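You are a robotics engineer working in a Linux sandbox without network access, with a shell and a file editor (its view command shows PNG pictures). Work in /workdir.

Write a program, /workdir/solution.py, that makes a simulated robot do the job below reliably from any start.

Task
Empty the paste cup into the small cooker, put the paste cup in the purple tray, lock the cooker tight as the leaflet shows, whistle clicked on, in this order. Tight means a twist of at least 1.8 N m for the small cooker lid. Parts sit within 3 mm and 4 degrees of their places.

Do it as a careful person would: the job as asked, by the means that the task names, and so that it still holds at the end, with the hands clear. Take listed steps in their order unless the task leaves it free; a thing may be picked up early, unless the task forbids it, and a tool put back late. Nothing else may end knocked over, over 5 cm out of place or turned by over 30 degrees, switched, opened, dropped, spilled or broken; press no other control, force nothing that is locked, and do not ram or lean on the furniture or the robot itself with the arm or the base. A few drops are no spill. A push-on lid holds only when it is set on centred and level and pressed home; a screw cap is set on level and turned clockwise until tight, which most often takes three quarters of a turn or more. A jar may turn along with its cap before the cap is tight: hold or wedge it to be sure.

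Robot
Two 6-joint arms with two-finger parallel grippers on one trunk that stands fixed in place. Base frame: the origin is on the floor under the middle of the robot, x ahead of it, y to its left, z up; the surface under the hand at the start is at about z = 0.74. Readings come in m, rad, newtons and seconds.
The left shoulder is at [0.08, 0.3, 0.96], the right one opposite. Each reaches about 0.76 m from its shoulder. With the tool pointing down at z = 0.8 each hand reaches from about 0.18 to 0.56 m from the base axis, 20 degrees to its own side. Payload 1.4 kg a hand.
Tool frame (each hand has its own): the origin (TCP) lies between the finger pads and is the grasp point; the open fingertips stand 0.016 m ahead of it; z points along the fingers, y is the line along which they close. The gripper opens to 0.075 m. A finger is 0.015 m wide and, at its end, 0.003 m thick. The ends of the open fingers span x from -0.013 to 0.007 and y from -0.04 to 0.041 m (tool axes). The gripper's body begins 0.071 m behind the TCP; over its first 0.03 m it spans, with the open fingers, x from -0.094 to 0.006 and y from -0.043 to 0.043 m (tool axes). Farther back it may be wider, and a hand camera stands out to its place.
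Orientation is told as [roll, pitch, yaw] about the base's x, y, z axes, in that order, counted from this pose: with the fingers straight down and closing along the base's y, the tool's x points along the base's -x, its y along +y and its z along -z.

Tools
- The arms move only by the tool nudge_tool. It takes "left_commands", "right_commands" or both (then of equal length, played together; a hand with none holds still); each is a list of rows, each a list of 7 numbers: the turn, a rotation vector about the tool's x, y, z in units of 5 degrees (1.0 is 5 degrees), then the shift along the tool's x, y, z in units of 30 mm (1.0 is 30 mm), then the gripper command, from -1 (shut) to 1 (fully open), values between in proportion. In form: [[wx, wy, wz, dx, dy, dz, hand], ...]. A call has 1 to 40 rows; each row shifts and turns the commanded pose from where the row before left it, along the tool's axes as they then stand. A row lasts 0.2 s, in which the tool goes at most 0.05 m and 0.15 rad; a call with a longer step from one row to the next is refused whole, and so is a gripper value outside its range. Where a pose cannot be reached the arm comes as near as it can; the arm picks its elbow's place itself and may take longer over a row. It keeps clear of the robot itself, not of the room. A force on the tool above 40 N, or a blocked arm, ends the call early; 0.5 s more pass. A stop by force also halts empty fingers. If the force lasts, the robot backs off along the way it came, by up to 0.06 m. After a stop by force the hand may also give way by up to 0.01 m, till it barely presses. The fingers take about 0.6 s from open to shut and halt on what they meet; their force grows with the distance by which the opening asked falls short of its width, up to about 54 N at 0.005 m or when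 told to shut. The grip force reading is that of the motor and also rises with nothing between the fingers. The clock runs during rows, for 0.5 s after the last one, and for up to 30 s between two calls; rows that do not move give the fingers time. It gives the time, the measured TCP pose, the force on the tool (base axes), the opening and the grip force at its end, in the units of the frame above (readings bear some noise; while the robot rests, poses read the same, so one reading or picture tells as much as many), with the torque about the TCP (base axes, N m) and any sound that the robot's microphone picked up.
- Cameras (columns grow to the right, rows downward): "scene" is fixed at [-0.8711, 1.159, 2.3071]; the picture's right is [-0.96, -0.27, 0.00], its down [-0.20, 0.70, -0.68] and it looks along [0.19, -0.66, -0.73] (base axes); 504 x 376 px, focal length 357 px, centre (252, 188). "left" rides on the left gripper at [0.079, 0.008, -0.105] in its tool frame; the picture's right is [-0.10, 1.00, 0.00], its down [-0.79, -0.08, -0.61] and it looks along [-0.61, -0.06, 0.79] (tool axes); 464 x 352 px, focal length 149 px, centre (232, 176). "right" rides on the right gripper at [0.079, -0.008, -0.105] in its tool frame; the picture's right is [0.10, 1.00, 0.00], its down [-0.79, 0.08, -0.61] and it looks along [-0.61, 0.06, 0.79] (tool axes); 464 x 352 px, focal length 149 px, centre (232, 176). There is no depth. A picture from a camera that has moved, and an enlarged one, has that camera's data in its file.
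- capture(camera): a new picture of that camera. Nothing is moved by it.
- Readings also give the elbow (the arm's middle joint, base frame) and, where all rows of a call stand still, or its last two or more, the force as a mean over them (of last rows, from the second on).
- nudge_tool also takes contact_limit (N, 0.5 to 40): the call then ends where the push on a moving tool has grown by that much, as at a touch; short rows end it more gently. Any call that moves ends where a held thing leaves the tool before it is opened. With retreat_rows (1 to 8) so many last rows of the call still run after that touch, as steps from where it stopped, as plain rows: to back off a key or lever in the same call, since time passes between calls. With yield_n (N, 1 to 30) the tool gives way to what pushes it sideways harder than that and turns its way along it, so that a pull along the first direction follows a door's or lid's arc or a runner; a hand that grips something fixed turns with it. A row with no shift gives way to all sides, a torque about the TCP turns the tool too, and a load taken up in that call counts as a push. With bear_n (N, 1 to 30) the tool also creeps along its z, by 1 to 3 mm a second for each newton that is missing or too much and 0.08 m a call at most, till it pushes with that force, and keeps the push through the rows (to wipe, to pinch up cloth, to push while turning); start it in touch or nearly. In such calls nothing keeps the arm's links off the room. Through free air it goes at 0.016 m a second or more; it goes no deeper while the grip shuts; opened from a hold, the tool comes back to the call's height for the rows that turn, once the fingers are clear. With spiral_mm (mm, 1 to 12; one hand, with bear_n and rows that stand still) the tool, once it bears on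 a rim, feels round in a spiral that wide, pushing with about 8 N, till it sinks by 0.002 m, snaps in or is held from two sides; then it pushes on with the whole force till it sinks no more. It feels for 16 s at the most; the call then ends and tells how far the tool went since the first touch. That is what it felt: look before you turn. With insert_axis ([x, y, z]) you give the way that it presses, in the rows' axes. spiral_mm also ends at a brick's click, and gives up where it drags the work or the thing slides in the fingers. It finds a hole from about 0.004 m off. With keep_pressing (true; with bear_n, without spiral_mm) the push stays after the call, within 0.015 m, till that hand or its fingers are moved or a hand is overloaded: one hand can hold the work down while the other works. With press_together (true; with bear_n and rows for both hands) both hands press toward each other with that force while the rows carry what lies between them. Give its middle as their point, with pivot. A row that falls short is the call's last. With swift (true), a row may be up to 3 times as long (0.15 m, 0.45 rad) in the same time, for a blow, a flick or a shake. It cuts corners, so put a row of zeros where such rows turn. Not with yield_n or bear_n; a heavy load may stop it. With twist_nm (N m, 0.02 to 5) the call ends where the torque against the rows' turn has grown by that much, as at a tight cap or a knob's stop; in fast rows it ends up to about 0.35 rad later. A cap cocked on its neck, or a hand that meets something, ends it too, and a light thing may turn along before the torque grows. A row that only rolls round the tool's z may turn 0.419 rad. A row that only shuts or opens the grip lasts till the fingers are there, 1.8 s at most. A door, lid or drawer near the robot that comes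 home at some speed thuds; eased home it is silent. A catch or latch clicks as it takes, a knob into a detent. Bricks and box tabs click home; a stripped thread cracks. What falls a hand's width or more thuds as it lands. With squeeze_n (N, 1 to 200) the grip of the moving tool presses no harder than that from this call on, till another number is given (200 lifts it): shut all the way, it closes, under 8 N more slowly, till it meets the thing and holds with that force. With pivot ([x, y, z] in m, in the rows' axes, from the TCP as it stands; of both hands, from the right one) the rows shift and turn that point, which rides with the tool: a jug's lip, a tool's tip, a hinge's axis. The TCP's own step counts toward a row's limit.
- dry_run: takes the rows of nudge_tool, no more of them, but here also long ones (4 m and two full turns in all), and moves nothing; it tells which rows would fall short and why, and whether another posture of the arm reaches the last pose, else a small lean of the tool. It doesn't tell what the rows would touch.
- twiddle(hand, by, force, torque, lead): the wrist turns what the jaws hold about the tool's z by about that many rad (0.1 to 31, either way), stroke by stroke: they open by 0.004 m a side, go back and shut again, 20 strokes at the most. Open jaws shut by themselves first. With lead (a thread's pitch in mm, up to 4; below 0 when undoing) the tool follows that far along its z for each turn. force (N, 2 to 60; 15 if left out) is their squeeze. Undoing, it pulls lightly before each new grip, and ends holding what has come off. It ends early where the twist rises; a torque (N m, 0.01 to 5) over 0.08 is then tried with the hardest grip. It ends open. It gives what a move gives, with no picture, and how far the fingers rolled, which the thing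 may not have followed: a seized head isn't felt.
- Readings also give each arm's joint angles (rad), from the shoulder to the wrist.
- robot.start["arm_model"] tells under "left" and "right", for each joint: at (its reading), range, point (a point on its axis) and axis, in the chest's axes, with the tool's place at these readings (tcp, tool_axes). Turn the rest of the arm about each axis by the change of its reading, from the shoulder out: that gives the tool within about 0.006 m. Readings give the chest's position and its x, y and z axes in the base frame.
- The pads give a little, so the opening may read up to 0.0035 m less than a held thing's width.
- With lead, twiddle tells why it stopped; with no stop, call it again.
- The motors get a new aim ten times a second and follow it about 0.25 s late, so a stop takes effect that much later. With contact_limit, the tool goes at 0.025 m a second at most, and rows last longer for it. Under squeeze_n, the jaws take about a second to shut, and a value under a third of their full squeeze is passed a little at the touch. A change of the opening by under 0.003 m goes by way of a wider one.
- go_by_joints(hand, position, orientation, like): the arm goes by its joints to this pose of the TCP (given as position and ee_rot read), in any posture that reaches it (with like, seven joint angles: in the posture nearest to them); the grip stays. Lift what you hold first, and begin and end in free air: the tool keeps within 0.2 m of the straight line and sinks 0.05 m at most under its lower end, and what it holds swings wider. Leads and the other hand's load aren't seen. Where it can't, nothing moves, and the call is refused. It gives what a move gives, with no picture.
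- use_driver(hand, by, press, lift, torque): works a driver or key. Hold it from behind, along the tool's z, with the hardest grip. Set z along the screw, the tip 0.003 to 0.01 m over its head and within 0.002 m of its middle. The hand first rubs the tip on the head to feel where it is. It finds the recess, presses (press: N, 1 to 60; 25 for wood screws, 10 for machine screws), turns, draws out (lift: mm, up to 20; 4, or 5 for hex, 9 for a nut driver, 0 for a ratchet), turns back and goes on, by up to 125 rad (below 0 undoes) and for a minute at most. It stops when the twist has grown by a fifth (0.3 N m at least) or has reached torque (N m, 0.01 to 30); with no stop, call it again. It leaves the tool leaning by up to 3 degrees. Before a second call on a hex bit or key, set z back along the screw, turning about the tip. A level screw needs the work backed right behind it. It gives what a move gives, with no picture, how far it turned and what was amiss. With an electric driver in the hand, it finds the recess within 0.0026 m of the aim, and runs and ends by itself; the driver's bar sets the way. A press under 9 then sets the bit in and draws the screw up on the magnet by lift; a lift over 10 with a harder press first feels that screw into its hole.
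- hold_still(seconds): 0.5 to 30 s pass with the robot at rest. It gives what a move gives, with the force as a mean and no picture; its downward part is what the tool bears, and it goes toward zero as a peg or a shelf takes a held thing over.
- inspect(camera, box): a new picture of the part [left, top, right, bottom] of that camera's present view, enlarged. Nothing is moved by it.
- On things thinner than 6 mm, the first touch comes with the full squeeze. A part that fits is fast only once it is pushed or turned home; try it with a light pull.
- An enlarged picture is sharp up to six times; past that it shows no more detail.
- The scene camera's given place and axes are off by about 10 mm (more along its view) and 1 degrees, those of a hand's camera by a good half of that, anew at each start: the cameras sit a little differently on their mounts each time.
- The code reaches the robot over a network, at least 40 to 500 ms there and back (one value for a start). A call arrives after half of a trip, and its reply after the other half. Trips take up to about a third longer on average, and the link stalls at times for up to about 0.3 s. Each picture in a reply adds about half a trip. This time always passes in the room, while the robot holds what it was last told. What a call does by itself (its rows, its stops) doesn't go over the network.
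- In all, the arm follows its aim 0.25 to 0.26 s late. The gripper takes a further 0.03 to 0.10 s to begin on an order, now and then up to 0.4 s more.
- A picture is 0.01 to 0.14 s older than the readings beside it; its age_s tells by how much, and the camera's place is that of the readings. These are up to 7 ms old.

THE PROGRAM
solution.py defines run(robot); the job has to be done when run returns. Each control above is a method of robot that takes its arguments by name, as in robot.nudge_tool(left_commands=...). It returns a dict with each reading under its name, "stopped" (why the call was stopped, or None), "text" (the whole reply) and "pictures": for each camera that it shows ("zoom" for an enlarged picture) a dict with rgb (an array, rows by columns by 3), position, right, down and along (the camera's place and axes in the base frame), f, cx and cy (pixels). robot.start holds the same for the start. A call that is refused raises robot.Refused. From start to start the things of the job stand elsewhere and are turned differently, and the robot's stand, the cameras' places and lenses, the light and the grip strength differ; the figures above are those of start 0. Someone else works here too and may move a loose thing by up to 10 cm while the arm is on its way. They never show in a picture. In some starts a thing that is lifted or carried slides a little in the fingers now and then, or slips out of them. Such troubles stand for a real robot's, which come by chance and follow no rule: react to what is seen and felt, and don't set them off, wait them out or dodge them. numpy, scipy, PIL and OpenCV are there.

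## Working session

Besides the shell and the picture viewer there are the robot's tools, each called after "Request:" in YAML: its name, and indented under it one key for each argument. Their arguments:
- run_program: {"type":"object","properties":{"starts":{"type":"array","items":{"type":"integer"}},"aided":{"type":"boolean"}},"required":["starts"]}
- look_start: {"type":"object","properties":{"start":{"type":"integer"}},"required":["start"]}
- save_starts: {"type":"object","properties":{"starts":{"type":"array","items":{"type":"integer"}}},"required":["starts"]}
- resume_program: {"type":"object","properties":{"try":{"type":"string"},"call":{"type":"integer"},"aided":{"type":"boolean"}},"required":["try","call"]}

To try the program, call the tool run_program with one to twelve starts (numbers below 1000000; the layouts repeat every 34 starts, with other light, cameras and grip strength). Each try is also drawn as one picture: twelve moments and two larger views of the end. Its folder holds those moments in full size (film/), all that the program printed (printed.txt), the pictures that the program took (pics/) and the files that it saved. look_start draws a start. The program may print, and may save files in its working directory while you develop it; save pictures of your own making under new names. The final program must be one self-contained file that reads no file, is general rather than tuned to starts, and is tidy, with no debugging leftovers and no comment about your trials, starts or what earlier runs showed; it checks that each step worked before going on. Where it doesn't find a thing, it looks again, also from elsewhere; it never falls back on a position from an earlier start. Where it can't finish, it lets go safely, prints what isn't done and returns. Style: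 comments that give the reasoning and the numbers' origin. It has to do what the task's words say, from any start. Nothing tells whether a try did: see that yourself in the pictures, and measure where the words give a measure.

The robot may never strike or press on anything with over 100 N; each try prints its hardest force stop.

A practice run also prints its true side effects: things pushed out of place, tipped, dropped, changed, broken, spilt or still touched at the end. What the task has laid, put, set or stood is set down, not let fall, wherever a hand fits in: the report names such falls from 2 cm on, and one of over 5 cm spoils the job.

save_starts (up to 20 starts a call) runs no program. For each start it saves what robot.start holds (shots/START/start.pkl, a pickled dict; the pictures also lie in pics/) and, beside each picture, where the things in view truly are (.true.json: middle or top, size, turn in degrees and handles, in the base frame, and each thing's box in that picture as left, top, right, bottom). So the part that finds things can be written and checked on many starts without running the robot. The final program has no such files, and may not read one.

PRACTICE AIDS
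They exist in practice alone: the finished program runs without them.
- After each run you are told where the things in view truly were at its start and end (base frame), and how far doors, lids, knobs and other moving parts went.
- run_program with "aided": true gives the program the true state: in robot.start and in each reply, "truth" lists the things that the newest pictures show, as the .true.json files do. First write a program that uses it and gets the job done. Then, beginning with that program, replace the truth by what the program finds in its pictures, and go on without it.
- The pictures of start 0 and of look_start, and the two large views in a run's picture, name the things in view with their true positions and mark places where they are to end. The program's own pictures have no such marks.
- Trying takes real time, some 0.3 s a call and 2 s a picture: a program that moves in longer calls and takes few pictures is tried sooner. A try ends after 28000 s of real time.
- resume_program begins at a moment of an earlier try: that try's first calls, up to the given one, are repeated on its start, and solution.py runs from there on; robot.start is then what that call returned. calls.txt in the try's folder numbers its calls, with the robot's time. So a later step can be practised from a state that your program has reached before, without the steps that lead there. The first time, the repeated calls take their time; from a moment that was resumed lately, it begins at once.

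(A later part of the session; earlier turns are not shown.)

```bash
cd /workdir; cat src/70_job*; cat dev/h_trace.py; cat tools/build.sh tools/log.sh tools/ed.py
```

```text
# ----------------------------------------------------------------------- job

class Job(Hands):
    """The steps in the order of the task and of the leaflet. Each may be called again after a trouble."""

    def survey(self):
        world = self.world
        things = [thing for thing in world.things if thing.edges]
        if world.tray.pose is None:
            for arm in self.arms:
                any(world.calibrate(arm) for _ in range(2))
            self.motors.follow({arm: np.linspace(arm.q, lookout(arm, *LOOKOUTS[0]), 20) for arm in self.arms})
        self.search(things)
        feet = np.vstack([place(thing.world(), thing.skin[(thing.skin[:, 2] == 0) & (
            (length(thing.skin) < 0.1) | (thing is world.tray))]) for thing in things])[:, :2]
        world.area = feet.min(0) + 0.02, feet.max(0) - 0.02

    def aim_cup(self):
        """Hold the cup over the pot, tipped by 30 degrees, well short of running. Gives the poses for the whole pour."""
        cup, pot = self.world.cup, self.world.pot
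        arm = cup.holder()
        self.see(arm, cup)
        score, poses = self.plan.pour(arm, cup.pose)
        if not np.isfinite(score):
            self.free_hands()
            raise Trouble("the cup cannot be tipped over the pot as it is held")
        before, path = pot.world(), arm.solve(pot.world() @ poses @ invert(cup.pose))
        watcher = self.watch(arm, place(before, pot.skin), path[[0, 3, 7, -1]])
        self.motors.follow({arm: path[:4]}, 0.5)
        self.see(arm, cup)
        if not self.gripped(arm, cup) or pot not in self.scan(watcher) or not self.unmoved(pot, before):
            self.motors.follow({arm: path[3::-1]}, 0.5)
            self.check_grip(arm, cup)
            raise Trouble("the pot is not where it was")
        return poses

    def empty_cup(self):
        cup, pot = self.world.cup, self.world.pot
        for _ in range(3):
            if not cup.holder():
                score, arm, tool = self.plan.transfer(cup, self.plan.tray_places(), pour=True)
                if not np.isfinite(score):
                    raise Trouble("no grasp of the cup allows pouring")
                self.pick(arm, cup, tool)
        if not cup.holder():
            raise Trouble("the cup keeps moving")
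        arm, poses = cup.holder(), self.aim_cup()
        path = arm.solve(pot.world() @ poses @ invert(cup.pose))
        self.motors.follow({arm: path[4:]}, 0.28)
        # The paste is thick: it gets time, and a light shake for what clings.
        self.motors.send({arm: [arm.command]}, rest=20)
        self.motors.follow({arm: path[[-2, -1, -2, -1]]}, 0.8)
        self.motors.send({arm: [arm.command]}, rest=15)
        cup.weight = arm.load[0] = 0.6
        cup.spots = [(STEEL, points, weight) for _, points, weight in cup.spots]
        self.motors.follow({arm: path[::-1]}, 0.6)

    def stow_cup(self):
        world, cup = self.world, self.world.cup
        self.fetch(cup, self.plan.tray_places)
        self.set_down(cup, self.plan.tray_places)
        arm = self.look_at(cup)
        if world.floor(cup.world()) == TABLE:
            raise Trouble("the cup is not in the tray")
        # From above, paste colours the whole inside of the cup; a drop on the lip hardly counts.
        inside = [(YELLOW, np.vstack([ring(radius, 0.072, 12) for radius in (0.007, 0.014, 0.02)]), 1)]
        if world.shoot(arm, world.frame(arm, [cup])).spot_score(invert(arm.camera()) @ cup.world(), inside) > 0.15:
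            raise Trouble("there is still paste in the cup", redo=self.empty_cup)

    def seated(self, thing, support, height, play):
        """Whether a thing sits level, within its play of a support's axis, and at most 4 mm too high."""
        pose = invert(support.world()) @ thing.world()
        return length(origin(pose)[:2]) < play and abs(pose[2, 3] - height) < 0.004 and lean(pose) < 3 * DEG

    def seat_gasket(self):
        gasket, pot = self.world.gasket, self.world.pot
        # The outer finger comes to rest on the rim, with the gasket just at the top of its recess.
        goal = Goal(pot, shift(z=POT_TOP)[None], entry=0.0)
        gasket.hidden = False
        self.fetch(gasket, lambda: goal)
        arm, (_, seat, watcher) = gasket.holder(), self.carry(gasket, lambda: goal)
        self.lower(gasket, goal, seat, watcher)
        if not self.seated(gasket, pot, POT_TOP + 0.002, 0.0025):
            raise Trouble("the gasket has strayed on the way down")
        self.release(gasket, pot)
        pot.spots[0] = (GLOSS, *pot.spots[0][1:])  # the rim now looks black as well as grey
        seen = self.see(watcher, gasket, pot) + self.see(arm, gasket, pot)
        if gasket not in seen or not self.seated(gasket, pot, GASKET_SEAT, 0.003):
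            raise Trouble("the gasket does not lie in its seat")

    def set_lid(self):
        gasket, lid, pot = self.world.gasket, self.world.lid, self.world.pot
        goal = Goal(pot, upright(0, 0, LID_SEAT, LOCK_TURN)[None], entry=0.008)
        gasket.hidden = False
        self.fetch(lid, lambda: goal)
        arm, (_, seat, watcher) = lid.holder(), self.carry(lid, lambda: goal)
        if not self.seated(gasket, pot, GASKET_SEAT, 0.004):
            raise Trouble("the gasket has left its seat", redo=self.seat_gasket)
        gasket.hidden = True
        self.lower(lid, goal, seat, watcher)
        self.press(lid, 1.0)
        # A lid that has missed rests on the rim, 9 mm higher.
        if lid not in self.see(watcher, lid, pot) or not self.seated(lid, pot, LID_SEAT, 0.005):
            raise Trouble("the lid has not dropped into its seat")
        # The first 10 degrees take little twist and bring the lugs under the rim.
        arc = pot.world() @ turn(2, np.linspace(0, -10, 11) * DEG) @ invert(pot.world())
        self.motors.follow({arm: arm.solve(arc @ arm.tool())}, 0.15, touch=True)
        self.release(lid, pot)
        self.see(watcher, lid, pot)

    def lock_angle(self):
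        return heading(invert(self.world.pot.world()) @ self.world.lid.world())

    def squeeze(self, roles, poses):
        """Push the handles together, a little harder each time. Gives the angle left and the twist that was felt."""
        pot, radius, twist = self.world.pot.world(), roles[0][2], 0.0
        # Friction in the joints takes up to half of what is commanded.
        for force in np.arange(0.4, 2.2 * TWIST, 0.3) / radius:
            tips = {way: place(invert(pot) @ arm.tool(), PUSH_POINT[None])[0] for arm, way, *_ in roles}
            apart = np.diff([np.arctan2(tips[way][1] + way * 0.014, tips[way][0]) for way in (1, -1)])[0]
            if apart < -7 * DEG or any(abs(tips[way][2] - PUSH_HEIGHT[way]) > 0.012 for way in tips):
                return 0.0, 0.0  # a hand has slipped off
            if twist > TWIST and force * radius > 1.3 * TWIST:
                break
            # Each hand is aimed where it is now, but at its proper height and radius; what the command
            # leads by is the force. The pot's side is aimed at its first place, so that nothing drifts.
            across, commands = (pot @ turn(2, apart / 2))[:3, 1], {}
            for (arm, way, *_), tool in zip(roles, poses(0, apart).values()):
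                q = arm.solve(tool)
                commands[arm] = [arm.aim(q, arm.deflection(q, way * force * across, PUSH_POINT))]
            self.motors.send(commands, rest=3, stray=25 * DEG)
            # Friction makes the hand that holds read low, so the smaller reading is a lower bound.
            twist = min(abs(arm.wrench[2] + np.cross(origin(arm.tool() - pot), arm.wrench[3:])[2]) for arm in self.arms)
        return apart, twist

    def tighten(self):
        """One hand's shut fingers stop the pot's handle while the other's push the lid's handle onto it."""
        world, plan, lid, pot = self.world, self.plan, self.world.lid, self.world.pot
        if not self.seated(lid, pot, LID_SEAT, 0.005):
            raise Trouble("the lid is not in its seat", redo=self.set_lid)
        roles = plan.pushers(pot.world())
        if roles is None:
            raise Trouble("the handles are out of reach")

        def poses(pot_angle, lid_angle):
            return {arm: plan.push_poses(pot.world(), way, pot_angle if way > 0 else lid_angle, *pose)
                    for arm, way, *pose in roles}

        for arm, *_ in roles:
            q = arm.solve(shift(z=0.05) @ poses(-8 * DEG, self.lock_angle() + 8 * DEG)[arm])
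            if arm is roles[0][0]:
                self.make_way(arm, q)
            arm.opening = 0.0
            self.travel(arm, q)
        beside = poses(-5 * DEG, self.lock_angle() + 5 * DEG)
        self.motors.follow({arm: plan.line(arm, tool) for arm, tool in beside.items()}, 0.3)
        for arm, tool in beside.items():
            if length(origin(arm.tool() - tool)) > 0.015:
                raise Trouble("something is in the way beside the handles")
            self.settle(arm, PUSH_POINT, place(tool, PUSH_POINT[None])[0], gauge(tool, 6, 4, 2))
        touching = poses(0, self.lock_angle())
        self.motors.follow({arm: plan.line(arm, tool) for arm, tool in touching.items()}, 0.15, touch=True)
        apart, twist = self.squeeze(roles, poses)
        self.motors.send({arm: np.linspace(arm.command, arm.aim(arm.solve(tool)), 8)
                          for arm, tool in poses(-6 * DEG, apart + 6 * DEG).items()})
        for arm in self.arms:
            self.rise(arm, 0.07, 0.4)
        world.loosen(pot, spread(0, 3, 3, 0))
        world.put(lid, pot.world() @ upright(0, 0, LID_SEAT, apart), spread(0.5, 3, 1, 1), pot)
        self.look_at(lid)
        if twist < 1.8 or self.lock_angle() > 6 * DEG:
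            raise Trouble("the lid is not tight")

    def click_whistle(self):
        whistle, lid = self.world.whistle, self.world.lid
        # At first it is only lowered half way onto the pin, so that it presses little if it misses.
        goal = Goal(lid, shift(z=PIN_TOP - 0.005)[None], entry=0.005)
        self.fetch(whistle, lambda: goal)
        _, seat, watcher = self.carry(whistle, lambda: goal)
        self.motors.heard = ""
        # Only its size tells how far it is from the hand's camera, so a miss is sought along that line.
        ahead = unit(np.cross((seat @ invert(whistle.pose))[:3, 1], [0, 0, 1]))
        for offset in (0, 0.003, -0.003, 0.006, -0.006):
            self.lower(whistle, goal, shift(*offset * ahead) @ seat, watcher)
            for force in (1, 3, 5, 8):
                if "snap" not in self.motors.heard and origin(whistle.world() - lid.world())[2] < PIN_TOP - 0.003:
                    self.press(whistle, force)
            if "snap" in self.motors.heard:
                break
            self.bear(whistle)
            self.rise(whistle.holder(), 0.012)
        else:
            raise Trouble("the whistle has not clicked on")
        self.release(whistle, lid)
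        self.see(watcher, whistle, lid)

    def withdraw(self):
        self.free_hands()
        for arm in self.arms:
            self.park(arm)

    def work(self, steps):
        """Carry out steps of (method, things needed, words) in order. Gives the words for those not done."""
        methods, index, fresh = [step[0] for step in steps], 0, True
        troubles = dict.fromkeys(methods, 0)
        while index < len(steps) and max(troubles.values()) < 6:
            method, needed, _ = steps[index]
            try:
                if not fresh:
                    self.recover(needed)
                method()
                index, fresh = index + 1, True
            except Trouble as trouble:
                print("Trouble: %s." % trouble)
                troubles[method] += 1
                index, fresh = methods.index(trouble.redo or method), False
        return [words for _, _, words in steps[index:]]


def run(robot):
    job = Job(robot)
    tray, pot, lid, cup, gasket, whistle, _ = job.world.things
    undone = job.work([
        (job.survey, [], "find the things"),
        (job.empty_cup, [cup, pot], "empty the paste cup into the cooker"),
        (job.stow_cup, [cup, tray], "put the cup in the tray"),
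        (job.seat_gasket, [gasket, pot], "lay the gasket in the rim"),
        (job.set_lid, [lid, pot], "set the lid on"),
        (job.tighten, [lid], "turn the lid tight"),
        (job.click_whistle, [whistle, lid], "click the whistle on")])
    undone += job.work([(job.withdraw, [], "clear the hands")])
    print("Not done: %s." % "; ".join(undone) if undone else "All steps are done.")
# ---- dev: trace
import traceback, json as _json
NAMES={'tray':'purple tray','lid':'small cooker lid','pot':'small cooker','cup':'paste cup','gasket':'gasket','whistle':'red-topped whistle','leaflet':'leaflet'}
def true_pose(truth,name):
    o=truth.get(NAMES.get(name))
    if o is None or name=='leaflet': return None
    a=o['yaw']*DEG; off={'pot':0.054,'lid':0.0625}.get(name,0); x,y=o['centre'][0]-off*np.cos(a),o['centre'][1]-off*np.sin(a)
    return upright(x,y,o['foot_top_z'][0],a if name in('pot','lid','tray') else 0)
def fm(v,k=1e3,n=1): return '('+','.join(('%.'+str(n)+'f')%(x*k) for x in np.ravel(v))+')'
def nm(a): return a.name if hasattr(a,'name') else ('goal:'+nm(a.support) if isinstance(a,Goal) else ('%.3g'%a if isinstance(a,float) else (a if isinstance(a,str) else '')))
R=None; J=None; DEPTH=[0]; PICS=True
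def stamp(): return '%3d %5.1f '%(R.n,R.last['time_s'])+' '*DEPTH[0]
def traced(cls,name,after=None,pre=True):
    f=getattr(cls,name)
    def g(self,*a,**k):
        if pre: say(stamp()+name,*[nm(x) for x in a])
        DEPTH[0]+=1
        try: r=f(self,*a,**k)
        except Trouble as t:
            if not getattr(t,'said',0): t.said=1; say(stamp()+'TROUBLE',t)
            raise
        finally: DEPTH[0]-=1
        if after:
            o=after(self,r,*a,**k)
            if o: say(stamp()+o)
        return r
    setattr(cls,name,g)
def dots(im,px,col,s,r=1.0):
    for u,v in px:
        if abs(u)<3000 and abs(v)<3000: cv2.circle(im,(int(round((u*s-.5)*16)),int(round((v*s-.5)*16))),int(r*16),col,-1,cv2.LINE_AA,4)
def a_find(W,ok,pic,t):
    if not PICS: return ('+' if ok else 'MISS')+' %s %s'%(pic.arm.name[0],t.name)+('' if t.pose is None else ' s%.2f'%W.visible(pic,t,t.world())[1]) if not ok and t.pose is not None and W.visible(pic,t,t.world())[1]>.1 else None
    e=R.log[-1]
    if 'im' not in e.keys():
        im=cv2.resize(e['cam']['rgb'],None,fx=2,fy=2,interpolation=cv2.INTER_CUBIC); m=cv2.resize(pic.free,None,fx=2,fy=2,interpolation=cv2.INTER_NEAREST)
        im[cv2.morphologyEx(m,cv2.MORPH_GRADIENT,np.ones((2,2)))>0]=(0,255,255); 
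        for x in R.log: x.pop('im',None)
        e['im']=im
    share=0
    if t.pose is not None:
        rows,share=W.visible(pic,t,t.world())
        if len(rows): dots(e['im'],pic.project(invert(pic.arm.camera())@t.world(),rows[:,:3])[0],(0,255,0) if ok else (255,0,0),2)
    cv2.imwrite('v%03d.jpg'%e['n'],e['im'][...,::-1],[1,88])
    if not ok and share<.3 and e['box'] is None: return
    T=true_pose(R.truth,t.name) if NAMES[t.name] in R.fresh else None; o=''
    if t.pose is not None:
        P=t.world(); o=' at'+fm(origin(P),1,4)+('y%.1f'%(heading(P)/DEG) if t.turns else '')+' l%.1f'%(lean(P)/DEG)
        if T is not None: o+=' err'+fm(origin(P)-origin(T))+('y%.1f'%(((heading(P)-heading(T))/DEG+90)%180-90) if t.turns else '')
    n=getattr(W,'note',None); W.note=None
    return '%s %s %s s%.1f%s %s'%('+' if ok else 'MISS',pic.arm.name[0],t.name,share,o,'' if n is None else ' '.join('%.2f/%.2f'%x for x in n[0])+' !%d'%n[1])
def a_settle(H,r,arm,point,goal,allowed): return 'settled '+fm(allowed@(place(arm.tool(),point[None])[0]-goal),1)
def a_straight(H,r,arm,tool,*a,**k): return 'straight %s to%s miss%s rot%s'%(arm.name[0],fm(origin(tool),1,3),fm(origin(arm.tool())-origin(tool)),fm(difference(tool,arm.tool())[:3],1/DEG))
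def a_travel(H,r,arm,*qs): return 'travel %s %s t%d miss%s'%(arm.name[0],fm(origin(arm.tool()),1,3),np.arccos(-arm.tool()[2,2])/DEG,fm(min((arm.q-q for q in qs),key=length),1/DEG))
def rel(arm):
    W=J.world; t=W.held(arm)
    if t is None: return ''
    b=W.lid if t is W.whistle else W.pot; P=t.world(); d=origin(P)-origin(b.world())
    return ' %s rel%s l%.1f'%(t.name,fm(d),lean(P)/DEG)+(' y%.1f'%(heading(invert(b.world())@P)/DEG) if t.turns else '') if length(d[:2])<.03 else ' z%.4f'%P[2,3]
traced(World,'find',a_find,False); traced(Hands,'settle',a_settle,False); traced(Hands,'straight',a_straight,False); traced(Hands,'travel',a_travel,False)
traced(Motors,'adjust',lambda M,r,arm,c:'adjust'+fm(c,1/DEG,2)+rel(arm),False)
traced(Motors,'jaws',lambda M,r,arm,o:'jaws %s %.0f -> %.1f'%(arm.name[0],o*1e3,arm.width*1e3)+rel(arm),False)
traced(Motors,'lean',lambda M,r,arm,l:'lean %.1f%s F%s %s'%(l[0],rel(arm),fm(arm.wrench[3:],1),M.heard),False)
traced(Motors,'sink',lambda M,r,arm,p,d:'sink %.1f%s F%s lead%s %s'%(d*1e3,rel(arm),fm(arm.wrench[3:],1),fm(arm.lead(),1/DEG),M.heard),False)
def a_send(M,r,commands,rest=1,stray=0):
    if stray>.3:
        P=J.world.pot.world(); return 'push '+' '.join('%s tip%s tw%.2f F%s'%(a.name[0],fm(place(invert(P)@a.tool(),PUSH_POINT[None]),1e3,0),a.wrench[2]+np.cross(origin(a.tool())-origin(P),a.wrench[3:])[2],fm(a.wrench[3:],1,0)) for a in M.arms)
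traced(Motors,'send',a_send,False)
def a_seated(H,r,t,s,h,play):
    P=invert(s.world())@t.world(); return 'SEATED %s %s %s up %.1f tilt %.1f yaw %.1f'%(r,t.name,fm(origin(P)[:2]),(P[2,3]-h)*1e3,lean(P)/DEG,heading(P)/DEG)
traced(Job,'seated',a_seated,False)
for n in 'search look_at pick carry lower release set_down recover'.split(): traced(Hands,n)
for n in 'survey empty_cup stow_cup seat_gasket set_lid tighten click_whistle'.split(): traced(Job,n)
_init=Job.__init__
def _job(self,robot):
    global J; J=self; _init(self,robot)
Job.__init__=_job
#CUT
# state is saved at each step's start; RESUME = (run dir, call) goes on from there
RESUME=None
ARM=('q','foot','play','reading','offset','mount','command','lag','bias','load','opening','width','travel','wrench')
def dump(step):
    W=J.world; pickle.dump(dict(step=step,start=R.start0,arms=[{k:getattr(a,k) for k in ARM} for a in J.arms],cov=W.cov,area=W.area,truth=R.truth,
        things=[(t.pose,getattr(t.parent,'name',None),t.hidden,t.weight,t.spots) for t in W.things]),open('state%03d.pkl'%R.n,'wb'))
_work=Job.work
def work(self,steps):
    global RESUME
    if RESUME:
        S=RESUME; RESUME=None; W=self.world; W.cov,W.area=S['cov'],S['area']; by={x.name:x for x in (*W.things,*self.arms)}
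        for a,d in zip(self.arms,S['arms']): a.__dict__.update(d)
        for t,(t.pose,p,t.hidden,t.weight,t.spots) in zip(W.things,S['things']): t.parent=by.get(p)
        steps=steps[[s[0].__name__ for s in steps].index(S['step']):]
    return _work(self,steps)
Job.work=work
def saving(name):
    f=getattr(Job,name)
    def g(self): dump(name); return f(self)
    g.__name__=name; setattr(Job,name,g)
for n in 'survey empty_cup stow_cup seat_gasket set_lid tighten click_whistle'.split(): saving(n)
_run=run
def run(robot):
    global R,RESUME; R=Rec(robot); t0=_time.time(); R.start0=robot.start
    if RESUME:
        R.n=RESUME[1]; RESUME=pickle.load(open('/workdir/runs/%s/state%03d.pkl'%RESUME,'rb')); R.start=R.start0=RESUME['start']; R.truth=RESUME['truth']; R.last=R.start
    try: _run(R)
    except BaseException: say(traceback.format_exc()); raise
    finally:
        for x in R.log: x.pop('im',None)
        R.save(); say('real %.0f s, %d calls, %d pictures'%(_time.time()-t0,R.n,len(R.log)),{k:round(v) for k,v in R.t.items()},'cpu %.0f'%_time.process_time())
#!/bin/bash
# build.sh [harness]: joins src/ into lib.py; solution.py is that, plus a dev harness if one is named
cd /workdir; python3 - "$@" <<'P'
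import glob,sys
t="\n\n\n".join(open(f).read().strip("\n") for f in sorted(glob.glob("src/*.py")))+"\n"
open("dev/lib.py","w").write(t)
if len(sys.argv)>1:
    open("solution.py","w").write(t+("" if sys.argv[1]=="final" else "".join("\n\n"+open(f).read() for f in sys.argv[1:])))
P
#!/bin/bash
# log.sh DIR [from [to]]: the trace without routine sightings of other things
d=$(ls -d /workdir/runs/*_start$1 | tail -1); [ -d "/workdir/runs/$1" ] && d=/workdir/runs/$1
awk -v a=${2:-0} -v b=${3:-9999} '{n=$1+0; if ($1 ~ /^[0-9]+$/) cur=n} cur>=a && cur<=b' $d/say.txt | grep -v -E "travel . \(0.(29|30).,-?0.4[78].,1.0|\+ . tray|search $" | sed -E 's/ +/ /g' | cut -c1-170
s=path=None
def edit(p):
    global s,path
    import glob
    path=glob.glob('/workdir/src/%s*'%p)[0] if '/' not in p else p; s=open(path).read()
def sub(a,b,n=1):
    global s
    assert s.count(a)==n,(s.count(a),a); s=s.replace(a,b); open(path,'w').write(s)
def between(a,b,new):
    global s
    assert s.count(a)==1,(s.count(a),a)
    i=s.index(a); j=s.index(b,i) if b else len(s); s=s[:i]+new+s[j:]; open(path,'w').write(s)
```

```bash
cd /workdir; ls runs | tail -12; cat dev/rec.py; for d in runs/029_*; do echo $d; grep -c TROUBLE $d/say.txt; tail -1 $d/say.txt | cut -c1-150; done
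```

```text
028_start0
028_start3
028_start5
028_start6
029_start0
029_start1
029_start14
029_start22
029_start3
029_start5
029_start6
029_start9
# ---- dev harness
import pickle, time as _time
np.set_printoptions(precision=4, suppress=True, linewidth=200)
def say(*a):
    with open('say.txt', 'a') as f: print(*a, file=f)
class Rec:
    def __init__(s, robot):
        s.robot = robot; s.start = robot.start; s.Refused = robot.Refused; s.n = 0; s.t = {}; s.log = []; s.moves = []; s.last = robot.start; s.truth = {o['name']: o for o in robot.start.get('truth', [])}; s.fresh = []
    def __getattr__(s, k):
        def f(**kw):
            s.n += 1; t0 = _time.time(); r = getattr(s.robot, k)(**kw); s.t[k] = s.t.get(k, 0) + _time.time() - t0
            for l in r['text'].splitlines():
                if r.get('stopped') or any(w in l for w in ('short', 'reach', 'heard', 'clear')): say('    TEXT', l[:200]) if ':' not in l[:30] or any(w in l for w in ('short', 'reach', 'heard', 'clear', 'stop')) else 0
            if 'left_position' in r: s.last = r; s.moves.append((s.n, {a: b for a, b in r.items() if a not in ('pictures', 'text', 'truth')}))
            if r.get('truth'): s.truth.update({o['name']: o for o in r['truth']}); s.fresh = [o['name'] for o in r['truth']]
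            if k in ('capture', 'inspect'):
                s.log.append(dict(n=s.n, h=kw['camera'], box=kw.get('box'), cam=list(r['pictures'].values())[0], r={a: b for a, b in s.last.items() if a not in ('pictures', 'text', 'truth')}, truth=dict(s.truth), fresh=s.fresh))
            return r
        return f
    def save(s): pickle.dump(dict(start={k: v for k, v in s.start.items() if k != 'pictures'}, log=s.log, moves=s.moves), open('log.pkl', 'wb'))
runs/029_start0
14
real 1948 s, 446 calls, 154 pictures {'inspect': 322, 'nudge_tool': 1417, 'capture': 59} cpu 137
runs/029_start1
12
real 2177 s, 486 calls, 150 pictures {'inspect': 221, 'nudge_tool': 1705, 'capture': 92} cpu 146
runs/029_start14
6
real 930 s, 180 calls, 60 pictures {'inspect': 71, 'nudge_tool': 723, 'capture': 46} cpu 76
runs/029_start22
22
real 6022 s, 299 calls, 101 pictures {'inspect': 108, 'nudge_tool': 5431, 'capture': 312} cpu 154
runs/029_start3
7
real 967 s, 181 calls, 70 pictures {'inspect': 105, 'nudge_tool': 724, 'capture': 44} cpu 79
runs/029_start5
6
real 1581 s, 376 calls, 112 pictures {'inspect': 177, 'nudge_tool': 1249, 'capture': 49} cpu 93
runs/029_start6
8
real 1795 s, 413 calls, 147 pictures {'inspect': 88, 'nudge_tool': 1363, 'capture': 185} cpu 143
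runs/029_start9
3
real 1606 s, 358 calls, 112 pictures {'inspect': 189, 'nudge_tool': 1236, 'capture': 50} cpu 114
```

```bash
cd /workdir; for d in runs/029_*; do echo == $d; grep -E "TROUBLE|seat_gasket|set_lid|tighten|click_whistle" $d/say.txt | sed -E 's/ +/ /g' | cut -c1-110 | head -30; done
```

```text
== runs/029_start0
 39 113.7 seat_gasket
 67 167.1 TROUBLE the gasket has strayed on the way down
 72 181.2 seat_gasket
 93 213.4 set_lid
125 269.1 tighten
143 304.4 TROUBLE the lid is not tight
147 316.9 tighten
169 366.4 click_whistle
185 397.9 TROUBLE the whistle could not be lined up
190 414.3 click_whistle
249 502.4 TROUBLE the whistle could not be lined up
254 518.1 click_whistle
259 528.3 TROUBLE the lid is not where it was
263 541.4 click_whistle
312 615.4 TROUBLE the whistle has not clicked on
317 629.4 click_whistle
384 717.0 TROUBLE the whistle has not clicked on
389 730.9 click_whistle
437 802.2 TROUBLE the whistle has not clicked on
438 802.2 TROUBLE the whistle cannot be brought to its place as it is held
442 815.2 TROUBLE the whistle cannot be brought to its place as it is held
443 815.2 TROUBLE the whistle cannot be brought to its place as it is held
444 815.2 TROUBLE the whistle cannot be brought to its place as it is held
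445 815.2 TROUBLE the whistle cannot be brought to its place as it is held
446 815.2 TROUBLE the whistle cannot be brought to its place as it is held
== runs/029_start1
 63 177.9 seat_gasket
 74 207.7 TROUBLE the arm was stopped: stopped in row 10 (left hand): the held thing left the tool; the comman
 79 218.2 seat_gasket
106 270.5 TROUBLE the gasket does not lie in its seat
110 284.5 seat_gasket
120 306.0 TROUBLE the gasket is not in the hand
126 320.5 seat_gasket
158 374.8 set_lid
176 419.8 TROUBLE the lid is not where it was
182 437.8 set_lid
203 489.5 tighten
217 522.7 TROUBLE the lid is not where it was
221 535.6 tighten
221 535.6 TROUBLE the lid is not in its seat
224 542.2 set_lid
261 607.6 tighten
261 607.6 TROUBLE the lid is not in its seat
265 620.0 set_lid
289 668.8 tighten
289 668.8 TROUBLE the lid is not in its seat
293 681.0 set_lid
322 735.8 tighten
322 735.8 TROUBLE the lid is not in its seat
326 747.9 set_lid
340 777.2 TROUBLE the lid could not be lined up
345 793.8 set_lid
355 815.6 TROUBLE the lid could not be lined up
360 832.3 set_lid
379 870.8 tighten
401 916.8 click_whistle
== runs/029_start14
 37 96.2 seat_gasket
 67 146.0 set_lid
103 234.2 TROUBLE the lid could not be lined up
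108 251.3 set_lid
114 267.6 TROUBLE the lid could not be lined up
119 284.8 set_lid
132 309.7 TROUBLE the lid has not dropped into its seat
137 326.0 set_lid
147 348.3 TROUBLE the lid has not dropped into its seat
152 365.5 set_lid
158 381.3 TROUBLE the lid could not be lined up
163 398.0 set_lid
169 413.6 TROUBLE the lid could not be lined up
== runs/029_start22
 9 17.6 TROUBLE the cup is not where it was
 18 38.5 TROUBLE the cup is not where it was
 56 148.7 seat_gasket
 97 267.4 TROUBLE the gasket has strayed on the way down
102 280.8 seat_gasket
118 303.1 set_lid
158 392.7 tighten
175 424.9 TROUBLE the lid is not tight
179 436.3 tighten
179 436.3 TROUBLE the lid is not in its seat
182 442.0 set_lid
193 463.3 TROUBLE the pot is not where it was
210 500.5 TROUBLE no free way was found
210 500.5 TROUBLE not found: pot
227 533.0 TROUBLE no free way was found
227 533.0 TROUBLE not found: pot
242 560.9 TROUBLE no free way was found
242 560.9 TROUBLE not found: pot
259 593.3 TROUBLE no free way was found
259 593.3 TROUBLE not found: pot
274 621.5 TROUBLE no free way was found
274 621.5 TROUBLE not found: pot
280 640.4 TROUBLE the arm was stopped: stopped in row 10 (right hand): the force on the tool passed its limit 
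287 667.9 TROUBLE the arm was stopped: stopped in row 19 (right hand): the arm was blocked; the commanded pose
294 694.6 TROUBLE the arm fell short
296 705.2 TROUBLE the arm fell short
298 709.2 TROUBLE the lid cannot be brought to its place as it is held
299 712.9 TROUBLE the arm was stopped: stopped in row 6 (right hand): the arm was blocked; the commanded pose 
== runs/029_start3
 60 174.7 seat_gasket
 85 224.9 TROUBLE the gasket does not lie in its seat
 89 237.3 seat_gasket
108 269.3 TROUBLE the gasket has strayed on the way down
113 283.1 seat_gasket
125 303.1 TROUBLE the gasket has strayed on the way down
130 317.0 seat_gasket
143 336.9 TROUBLE the gasket has strayed on the way down
148 350.6 seat_gasket
158 368.4 TROUBLE the gasket has strayed on the way down
163 382.4 seat_gasket
175 401.9 TROUBLE the gasket has strayed on the way down
177 407.6 TROUBLE the arm was stopped: stopped in row 7 (right hand): the held thing left the tool; the comman
== runs/029_start5
 39 109.2 seat_gasket
 71 164.1 set_lid
 99 212.8 tighten
120 254.7 click_whistle
128 269.8 TROUBLE the whistle cannot be brought to its place as it is held
132 281.7 click_whistle
226 432.6 TROUBLE the whistle has not clicked on
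231 446.0 click_whistle
295 534.8 TROUBLE the whistle has not clicked on
300 548.2 click_whistle
357 630.8 TROUBLE the whistle has not clicked on
362 644.2 click_whistle
364 649.3 TROUBLE the arm was stopped: stopped in row 13 (right hand): the held thing left the tool; the comma
372 663.8 click_whistle
374 668.9 TROUBLE the whistle is not where it was
== runs/029_start6
 42 110.3 seat_gasket
 81 174.3 set_lid
125 271.7 tighten
143 309.9 TROUBLE the lid is not tight
146 317.0 tighten
159 345.5 TROUBLE the arm was stopped: stopped in row 4 (right hand): the arm was blocked (hand on something o
165 363.1 tighten
187 411.1 click_whistle
240 484.5 TROUBLE the arm was stopped: stopped in row 2 (left hand): the force on the tool passed its limit at
275 548.8 TROUBLE not found: whistle
309 611.0 TROUBLE not found: whistle
343 673.8 TROUBLE not found: whistle
377 735.7 TROUBLE not found: whistle
411 798.2 TROUBLE not found: whistle
== runs/029_start9
 39 110.1 seat_gasket
 87 207.9 set_lid
110 251.0 tighten
131 287.5 TROUBLE the lid is not tight
135 299.4 tighten
157 346.8 click_whistle
260 514.9 TROUBLE the whistle has not clicked on
265 528.4 click_whistle
318 600.2 TROUBLE the whistle has not clicked on
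323 613.6 click_whistle
```

```bash
cd /workdir; tools/log.sh 029_start0 119 169 2>/dev/null | grep -v -E "\+ . (cup|whistle|gasket)|MISS . (cup|whistle)" | cut -c1-150; echo; tools/log.sh 029_start5 99 120 2>/dev/null | grep -E "push|SEATED|settled|TROUBLE|TEXT"
```

```text
119 259.5 sink 20.2 lid rel(-0.2,-0.4,99.0) l0.6 y37.3 F(-1.4,-0.9,-2.8) lead(0.0,1.9,-0.0,0.3,0.1,-0.0) 
120 261.2 lean -1.0 lid rel(-1.1,-0.7,95.5) l1.0 y37.2 F(0.3,-1.4,3.3) 
121 261.2 + l lid s0.8 at(0.5587,-0.1854,0.8374)y-173.2 l0.1 err(2.7,-1.0,-0.6)y-0.2 0.90/0.67 1.00/0.55 !3
121 261.2 + l pot s0.3 at(0.5587,-0.1845,0.7397)y149.8 l0.2 err(3.0,-0.5,-0.3)y-0.2 0.68/0.25 1.00/1.08 !2
121 261.2 SEATED True lid (-0.4,1.0) up 0.1 tilt 0.3 yaw 37.0
122 265.1 release lid pot
123 266.6 jaws r 70 -> 69.1 lid rel(-2.5,-3.6,96.4) l0.6 y27.3
124 269.1 straight r to(0.450,-0.183,0.947) miss(-4.8,-2.3,0.3) rot(0.3,0.7,-0.2)
125 269.1 + l lid s0.9 at(0.5579,-0.1880,0.8372)y177.3 l0.0 err(2.5,-1.8,-0.8)y0.3 0.85/0.72 0.94/0.74 !0
125 269.1 + l pot s0.4 at(0.5584,-0.1850,0.7397)y148.9 l0.2 err(3.6,1.6,-0.3)y0.9 0.50/0.46 0.98/1.09 !12
125 269.1 tighten
125 269.1 SEATED True lid (-1.1,3.1) up -0.4 tilt 0.3 yaw 27.6
126 272.7 travel l (0.423,-0.035,0.868) t58 miss(0.1,-0.4,1.3,-0.8,0.1,-0.2)
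127 276.2 travel r (0.354,-0.229,0.914) t57 miss(-0.3,-0.5,-0.0,1.3,-0.0,-0.3)
129 280.0 adjust(0.00,0.00,0.00,1.21,0.59,0.00)
129 280.0 settled (-0.2,-0.9,-0.8)
130 281.1 adjust(0.00,0.00,0.00,-1.09,0.84,0.00)
131 282.2 adjust(0.00,0.00,0.00,-0.86,0.43,0.00)
131 282.2 settled (0.6,-0.1,0.3)
133 286.1 push l tip(195,-17,72) tw-0.42 F(1,2,-1) r tip(164,105,122) tw-0.11 F(-1,0,-0)
134 287.6 push l tip(195,-16,72) tw-0.36 F(-0,3,-1) r tip(166,104,123) tw-0.00 F(-1,-0,-1)
135 289.1 push l tip(194,-16,73) tw-0.55 F(-1,4,-2) r tip(166,104,124) tw0.25 F(-2,-1,-1)
136 290.6 push l tip(194,-13,73) tw-0.63 F(-0,4,-1) r tip(167,103,125) tw0.39 F(-1,-2,-1)
137 292.1 push l tip(194,-9,74) tw-0.92 F(2,5,-1) r tip(171,97,127) tw0.68 F(-1,-3,-1)
138 293.6 push l tip(194,-7,75) tw-1.08 F(2,5,-2) r tip(178,83,134) tw0.87 F(-1,-4,0)
140 298.5 straight l to(0.426,-0.043,0.897) miss(3.4,-0.6,-5.1) rot(0.1,0.2,0.5)
141 300.9 straight r to(0.367,-0.126,0.943) miss(1.3,0.5,3.9) rot(0.3,-0.6,-0.6)
141 300.9 look_at lid
142 304.4 travel r (0.453,-0.182,1.077) t25 miss(0.1,-0.2,-0.1,-0.1,0.2,0.1)
143 304.4 + r lid s0.9 at(0.5500,-0.1936,0.8374)y150.0 l0.4 err(2.4,3.6,-0.6)y1.0 0.90/0.48 0.76/0.66 !6
143 304.4 TROUBLE the lid is not tight
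143 304.4 recover 
146 316.9 travel r (0.328,-0.298,1.081) t20 miss(0.2,-0.4,0.2,0.1,0.4,0.5)
147 316.9 + r pot s0.1 at(0.5492,-0.1940,0.7397)y138.1 l0.3 err(1.7,1.9,-0.3)y1.1 0.88/0.17 !29
147 316.9 + r lid s0.9 at(0.5503,-0.1945,0.8375)y149.6 l0.7 err(2.8,2.7,-0.5)y0.6 0.87/0.45 0.76/0.69 !2
147 316.9 tighten
147 316.9 SEATED True lid (-1.3,1.2) up -0.2 tilt 0.6 yaw 11.4
148 324.3 travel l (0.446,-0.023,0.871) t57 miss(-0.1,-0.5,0.5,-1.4,0.3,-0.5)
149 327.6 travel r (0.353,-0.144,0.913) t57 miss(-0.0,-0.2,0.1,0.2,-0.3,0.5)
150 330.4 settled (0.1,-0.3,0.9)
151 331.4 adjust(0.00,0.00,0.00,-1.03,0.25,0.00)
151 331.4 settled (0.1,0.3,-0.1)
153 335.1 push l tip(200,-18,71) tw-0.48 F(1,2,-1) r tip(187,55,118) tw0.06 F(0,-0,-1)
154 336.5 push l tip(200,-17,71) tw-0.55 F(1,3,-2) r tip(187,55,119) tw0.05 F(0,-0,-2)
155 338.0 push l tip(200,-16,71) tw-0.68 F(1,4,-2) r tip(187,54,119) tw0.32 F(-1,-2,-2)
156 339.5 push l tip(200,-16,72) tw-0.87 F(1,5,-3) r tip(187,54,119) tw0.64 F(-2,-3,-2)
157 341.0 push l tip(200,-15,72) tw-1.17 F(3,6,-2) r tip(188,54,119) tw1.01 F(-3,-4,-2)
158 342.5 push l tip(200,-10,72) tw-1.17 F(2,6,-3) r tip(187,54,119) tw1.23 F(-4,-5,-3)
159 344.0 push l tip(199,-7,71) tw-1.33 F(3,6,-3) r tip(188,53,120) tw1.73 F(-4,-7,-2)
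160 345.5 push l tip(199,-4,72) tw-1.24 F(3,6,-3) r tip(188,49,122) tw1.87 F(-5,-8,-3)
161 347.0 push l tip(198,-2,75) tw-1.36 F(3,7,-3) r tip(189,41,124) tw2.01 F(-5,-8,-3)
162 348.4 push l tip(198,3,75) tw-1.94 F(6,8,-3) r tip(191,28,127) tw2.48 F(-7,-10,-3)
163 349.9 push l tip(201,-4,74) tw-3.03 F(9,13,-4) r tip(196,16,124) tw3.99 F(-14,-15,1)
165 354.7 straight l to(0.433,-0.029,0.894) miss(-0.7,1.0,-3.6) rot(0.3,-0.0,-0.7)
166 357.2 straight r to(0.383,-0.090,0.936) miss(0.9,0.5,1.6) rot(0.1,-0.4,-0.2)
166 357.2 look_at lid
168 366.4 travel r (0.458,-0.174,1.075) t25 miss(0.1,-0.4,0.6,-0.6,0.0,-0.3)
169 366.4 + r lid s0.9 at(0.5472,-0.1946,0.8376)y137.8 l0.6 err(3.5,2.0,0.6)y0.8 0.83/0.52 0.73/0.45 !1
169 366.4 click_whistle
169 366.4 pick right whistle 

 99 212.8 SEATED True lid (-0.9,4.5) up -0.8 tilt 0.2 yaw 26.5
103 226.5 settled (-0.0,0.0,0.3)
103 226.5 settled (-0.1,0.2,-0.6)
105 229.9 push l tip(196,-19,75) tw-0.66 F(-1,3,0) r tip(167,105,119) tw-0.30 F(-1,1,0)
106 231.4 push l tip(196,-19,75) tw-0.64 F(-1,3,-1) r tip(167,104,121) tw-0.14 F(-1,0,-0)
107 232.8 push l tip(196,-18,76) tw-0.73 F(-1,4,-1) r tip(170,101,122) tw0.14 F(0,-1,0)
108 234.2 push l tip(196,-18,76) tw-0.86 F(-1,5,-2) r tip(170,98,124) tw0.66 F(1,-3,-0)
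109 235.6 push l tip(195,-16,77) tw-1.02 F(-1,5,-2) r tip(176,92,123) tw0.96 F(3,-4,0)
110 236.9 push l tip(195,-16,78) tw-1.21 F(-1,6,-2) r tip(181,80,124) tw1.20 F(3,-5,-1)
111 238.3 push l tip(195,-13,79) tw-1.35 F(-1,7,-2) r tip(186,68,125) tw1.52 F(4,-6,-3)
112 239.7 push l tip(195,-13,80) tw-1.56 F(-1,8,-3) r tip(192,53,128) tw1.63 F(4,-7,-3)
113 241.1 push l tip(195,-12,80) tw-1.77 F(-1,9,-2) r tip(195,37,128) tw1.86 F(5,-8,-4)
114 242.5 push l tip(196,-10,81) tw-2.11 F(0,11,-4) r tip(198,21,130) tw2.14 F(4,-10,-4)
115 243.9 push l tip(201,-13,78) tw-4.02 F(-2,20,2) r tip(201,13,127) tw4.81 F(-3,-23,4)
```

```bash
cd /workdir; for s in 6 9 22 1; do echo == $s; tools/log.sh 029_start$s 0 420 2>/dev/null | awk '/tighten/{on=1} /click_whistle|set_lid/{on=0} on' | grep -E "push|SEATED|TROUBLE|TEXT|tighten" | cut -c1-140 | head -48; done
```

```text
== 6
125 271.7 tighten
125 271.7 SEATED True lid (-1.3,3.0) up 0.2 tilt 0.8 yaw 26.3
134 289.3 push l tip(192,-19,78) tw-0.47 F(1,2,-1) r tip(166,100,122) tw-0.20 F(0,1,-1)
135 290.7 push l tip(192,-19,78) tw-0.47 F(0,3,-1) r tip(165,100,125) tw-0.19 F(0,1,-2)
136 292.1 push l tip(191,-16,78) tw-0.61 F(1,3,-1) r tip(165,99,126) tw0.12 F(-0,-1,-1)
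137 293.5 push l tip(191,-12,80) tw-0.48 F(0,3,-1) r tip(164,92,132) tw0.23 F(-1,-1,-1)
143 309.9 TROUBLE the lid is not tight
146 317.0 tighten
146 317.0 SEATED True lid (-0.4,-0.3) up -1.2 tilt 0.6 yaw 10.5
151 333.8 push l tip(193,-23,75) tw-0.54 F(1,3,-0) r tip(186,57,122) tw-0.27 F(1,1,-1)
152 335.2 push l tip(192,-22,75) tw-0.77 F(2,3,-1) r tip(184,57,123) tw-0.22 F(0,1,-2)
153 336.6 push l tip(193,-22,75) tw-0.69 F(2,4,-1) r tip(184,57,123) tw0.25 F(-1,-1,-1)
154 337.9 push l tip(193,-21,75) tw-1.14 F(3,6,-1) r tip(184,57,123) tw0.61 F(-2,-3,-1)
155 339.4 push l tip(193,-19,75) tw-1.12 F(3,5,-2) r tip(184,57,123) tw0.86 F(-2,-4,-2)
156 340.8 push l tip(193,-16,76) tw-0.95 F(3,4,-2) r tip(183,56,123) tw1.02 F(-3,-4,-3)
157 342.2 push l tip(192,-11,78) tw-1.10 F(4,4,-3) r tip(182,53,124) tw1.34 F(-5,-6,-3)
158 343.6 push l tip(192,-10,79) tw-1.16 F(4,5,-3) r tip(182,47,124) tw1.64 F(-6,-7,-2)
 TEXT left joints allow a turn about the tool's z of: [0.524, -3.665]
 TEXT right joints allow a turn about the tool's z of: [2.618, -1.396]
 TEXT stops so far: 1
 TEXT stopped in row 4 (right hand): the arm was blocked (hand on something outside); the commanded pose is now the measured one
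159 345.5 TROUBLE the arm was stopped: stopped in row 4 (right hand): the arm was blocked (hand on something outside); the commanded pose is
165 363.1 tighten
165 363.1 SEATED True lid (-2.4,2.5) up -1.5 tilt 1.0 yaw 4.8
172 382.1 push l tip(196,-13,77) tw-0.31 F(1,1,-1) r tip(194,37,114) tw0.14 F(-0,-1,-0)
173 383.5 push l tip(196,-13,77) tw-0.62 F(2,3,-1) r tip(194,37,114) tw0.43 F(-1,-2,-0)
174 384.9 push l tip(196,-12,77) tw-0.93 F(4,3,-1) r tip(194,37,114) tw0.63 F(-2,-3,-0)
175 386.3 push l tip(196,-12,77) tw-1.18 F(4,4,-1) r tip(193,36,115) tw0.83 F(-3,-4,-1)
176 387.7 push l tip(196,-12,77) tw-1.46 F(5,5,-2) r tip(192,36,114) tw1.24 F(-4,-5,-1)
177 389.1 push l tip(196,-11,77) tw-1.51 F(5,6,-1) r tip(191,33,117) tw1.35 F(-5,-5,-1)
178 390.5 push l tip(196,-11,77) tw-1.78 F(6,7,-1) r tip(190,26,122) tw1.62 F(-6,-7,-1)
179 392.0 push l tip(196,-8,78) tw-1.52 F(6,6,-2) r tip(188,14,130) tw1.85 F(-7,-7,-1)
180 393.4 push l tip(197,-9,77) tw-2.92 F(9,12,-1) r tip(188,6,129) tw3.71 F(-12,-16,3)
181 394.8 push l tip(197,-12,77) tw-3.64 F(10,16,-1) r tip(189,2,128) tw4.39 F(-15,-18,4)
== 9
110 251.0 tighten
110 251.0 SEATED True lid (-1.0,1.2) up -0.4 tilt 0.6 yaw 28.3
120 268.8 push l tip(198,-15,76) tw-0.34 F(1,1,-0) r tip(164,106,121) tw0.06 F(-1,-0,-0)
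121 270.2 push l tip(198,-15,76) tw-0.32 F(-1,3,-1) r tip(165,106,121) tw0.08 F(-1,-1,-1)
122 271.6 push l tip(198,-14,76) tw-0.50 F(-1,4,-1) r tip(166,105,123) tw0.13 F(-1,-1,-1)
123 273.0 push l tip(198,-14,76) tw-0.65 F(-0,4,-1) r tip(169,102,124) tw0.34 F(-1,-2,-2)
124 274.4 push l tip(198,-10,77) tw-0.70 F(-0,5,-1) r tip(172,97,125) tw0.60 F(-1,-3,-2)
125 275.8 push l tip(198,-6,78) tw-1.02 F(2,5,-2) r tip(178,84,131) tw0.82 F(-1,-4,-0)
126 277.2 push l tip(198,-5,79) tw-1.32 F(3,6,-2) r tip(188,63,138) tw1.23 F(-3,-5,0)
131 287.5 TROUBLE the lid is not tight
135 299.4 tighten
135 299.4 SEATED True lid (-0.2,3.3) up -0.3 tilt 0.8 yaw 9.4
141 316.9 push l tip(195,-18,77) tw-0.53 F(2,2,-0) r tip(190,48,119) tw0.14 F(-1,-1,-1)
142 318.2 push l tip(195,-17,77) tw-0.83 F(4,2,-0) r tip(190,47,120) tw0.10 F(0,-1,-2)
143 319.6 push l tip(195,-17,76) tw-1.03 F(4,4,-0) r tip(190,47,120) tw0.32 F(-0,-2,-2)
144 321.1 push l tip(195,-17,76) tw-1.23 F(4,5,-1) r tip(190,47,120) tw0.68 F(-2,-3,-2)
145 322.5 push l tip(195,-16,76) tw-1.81 F(6,6,1) r tip(190,47,120) tw1.12 F(-2,-5,-2)
146 323.9 push l tip(195,-15,76) tw-1.89 F(6,7,0) r tip(190,47,120) tw1.23 F(-3,-5,-2)
147 325.3 push l tip(195,-11,76) tw-1.76 F(6,7,-0) r tip(190,47,120) tw1.52 F(-4,-7,-4)
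148 326.7 push l tip(196,-7,76) tw-1.73 F(6,6,-2) r tip(191,45,121) tw1.84 F(-4,-8,-4)
149 328.1 push l tip(196,-3,76) tw-1.65 F(5,7,-2) r tip(192,39,121) tw2.03 F(-5,-9,-4)
150 329.5 push l tip(196,3,78) tw-2.21 F(8,8,-2) r tip(193,28,124) tw2.41 F(-7,-10,-3)
151 330.9 push l tip(200,-2,78) tw-2.95 F(7,13,-2) r tip(196,17,122) tw4.05 F(-14,-16,2)
== 22
158 392.7 tighten
158 392.7 SEATED True lid (-1.3,2.7) up -0.5 tilt 0.1 yaw 27.1
165 407.7 push l tip(195,-19,75) tw-0.44 F(2,1,-0) r tip(167,105,122) tw-0.17 F(-1,1,-0)
166 409.0 push l tip(195,-18,75) tw-0.67 F(1,3,0) r tip(168,105,123) tw-0.03 F(-2,-0,0)
167 410.4 push l tip(195,-16,76) tw-0.76 F(1,4,-0) r tip(169,104,123) tw0.11 F(-2,-1,-0)
168 411.8 push l tip(195,-13,76) tw-0.71 F(1,4,-1) r tip(169,104,124) tw0.41 F(-1,-2,-1)
169 413.2 push l tip(196,-9,77) tw-0.81 F(1,4,-1) r tip(172,100,125) tw0.66 F(-1,-3,-1)
170 414.6 push l tip(196,-6,79) tw-0.98 F(2,5,-1) r tip(177,86,132) tw0.84 F(-2,-4,1)
175 424.9 TROUBLE the lid is not tight
179 436.3 tighten
179 436.3 SEATED False lid (2.7,15.8) up -0.9 tilt 0.4 yaw -0.9
179 436.3 TROUBLE the lid is not in its seat
== 1
203 489.5 tighten
203 489.5 SEATED True lid (-0.0,-0.8) up 1.5 tilt 2.1 yaw 27.2
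209 504.3 push l tip(167,103,121) tw0.06 F(1,1,-0) r tip(193,-16,75) tw-0.25 F(-1,-1,-0)
210 506.0 push l tip(168,101,122) tw0.10 F(1,1,0) r tip(193,-15,74) tw-0.62 F(-2,-3,-1)
211 507.6 push l tip(167,94,123) tw0.43 F(-1,2,-0) r tip(192,-14,74) tw-0.66 F(-1,-3,-0)
212 509.3 push l tip(166,77,136) tw0.51 F(-3,1,0) r tip(185,3,78) tw-0.41 F(1,-2,-1)
217 522.7 TROUBLE the lid is not where it was
221 535.6 tighten
221 535.6 SEATED False lid (6.0,6.0) up 0.8 tilt 2.2 yaw 15.0
221 535.6 TROUBLE the lid is not in its seat
261 607.6 tighten
261 607.6 SEATED False lid (0.9,-1.4) up 7.3 tilt 6.8 yaw 26.2
261 607.6 TROUBLE the lid is not in its seat
289 668.8 tighten
289 668.8 SEATED False lid (0.9,-1.8) up 4.9 tilt 5.3 yaw 27.3
289 668.8 TROUBLE the lid is not in its seat
322 735.8 tighten
322 735.8 SEATED False lid (1.9,-1.0) up 3.9 tilt 4.4 yaw 26.5
322 735.8 TROUBLE the lid is not in its seat
379 870.8 tighten
379 870.8 SEATED True lid (2.1,4.0) up 0.4 tilt 0.6 yaw 28.6
387 888.7 push l tip(168,105,122) tw-0.18 F(1,-0,-0) r tip(197,-23,78) tw-0.56 F(0,-3,0)
388 890.4 push l tip(168,104,122) tw-0.07 F(1,1,-0) r tip(196,-19,79) tw-0.71 F(2,-3,-0)
389 892.1 push l tip(167,103,123) tw0.56 F(-2,2,-1) r tip(195,-13,79) tw-0.74 F(3,-4,0)
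390 893.8 push l tip(166,94,128) tw0.99 F(-4,3,-1) r tip(193,-8,80) tw-0.88 F(2,-4,-0)
391 895.4 push l tip(172,83,129) tw1.37 F(-5,5,-1) r tip(192,-7,81) tw-1.18 F(1,-6,-0)
392 897.1 push l tip(177,70,130) tw1.58 F(-5,7,-1) r tip(192,-7,81) tw-1.32 F(3,-6,-0)
393 898.8 push l tip(181,55,130) tw1.83 F(-5,8,-1) r tip(192,-6,81) tw-1.58 F(1,-8,-0)
394 900.4 push l tip(185,37,131) tw2.06 F(-5,10,-2) r tip(191,-5,81) tw-1.84 F(0,-9,-0)
395 902.1 push l tip(187,22,131) tw2.84 F(-7,14,-0) r tip(191,-5,81) tw-2.25 F(1,-12,-0)
 TEXT left hand out of reach, approached as far as the arm can: row 1 (row 1: the arm would meet the other arm; short by 0.015 m and 0.017 r
396 903.2 push l tip(187,20,131) tw3.35 F(-9,16,2) r tip(191,-5,81) tw-2.88 F(1,-15,-1)
```

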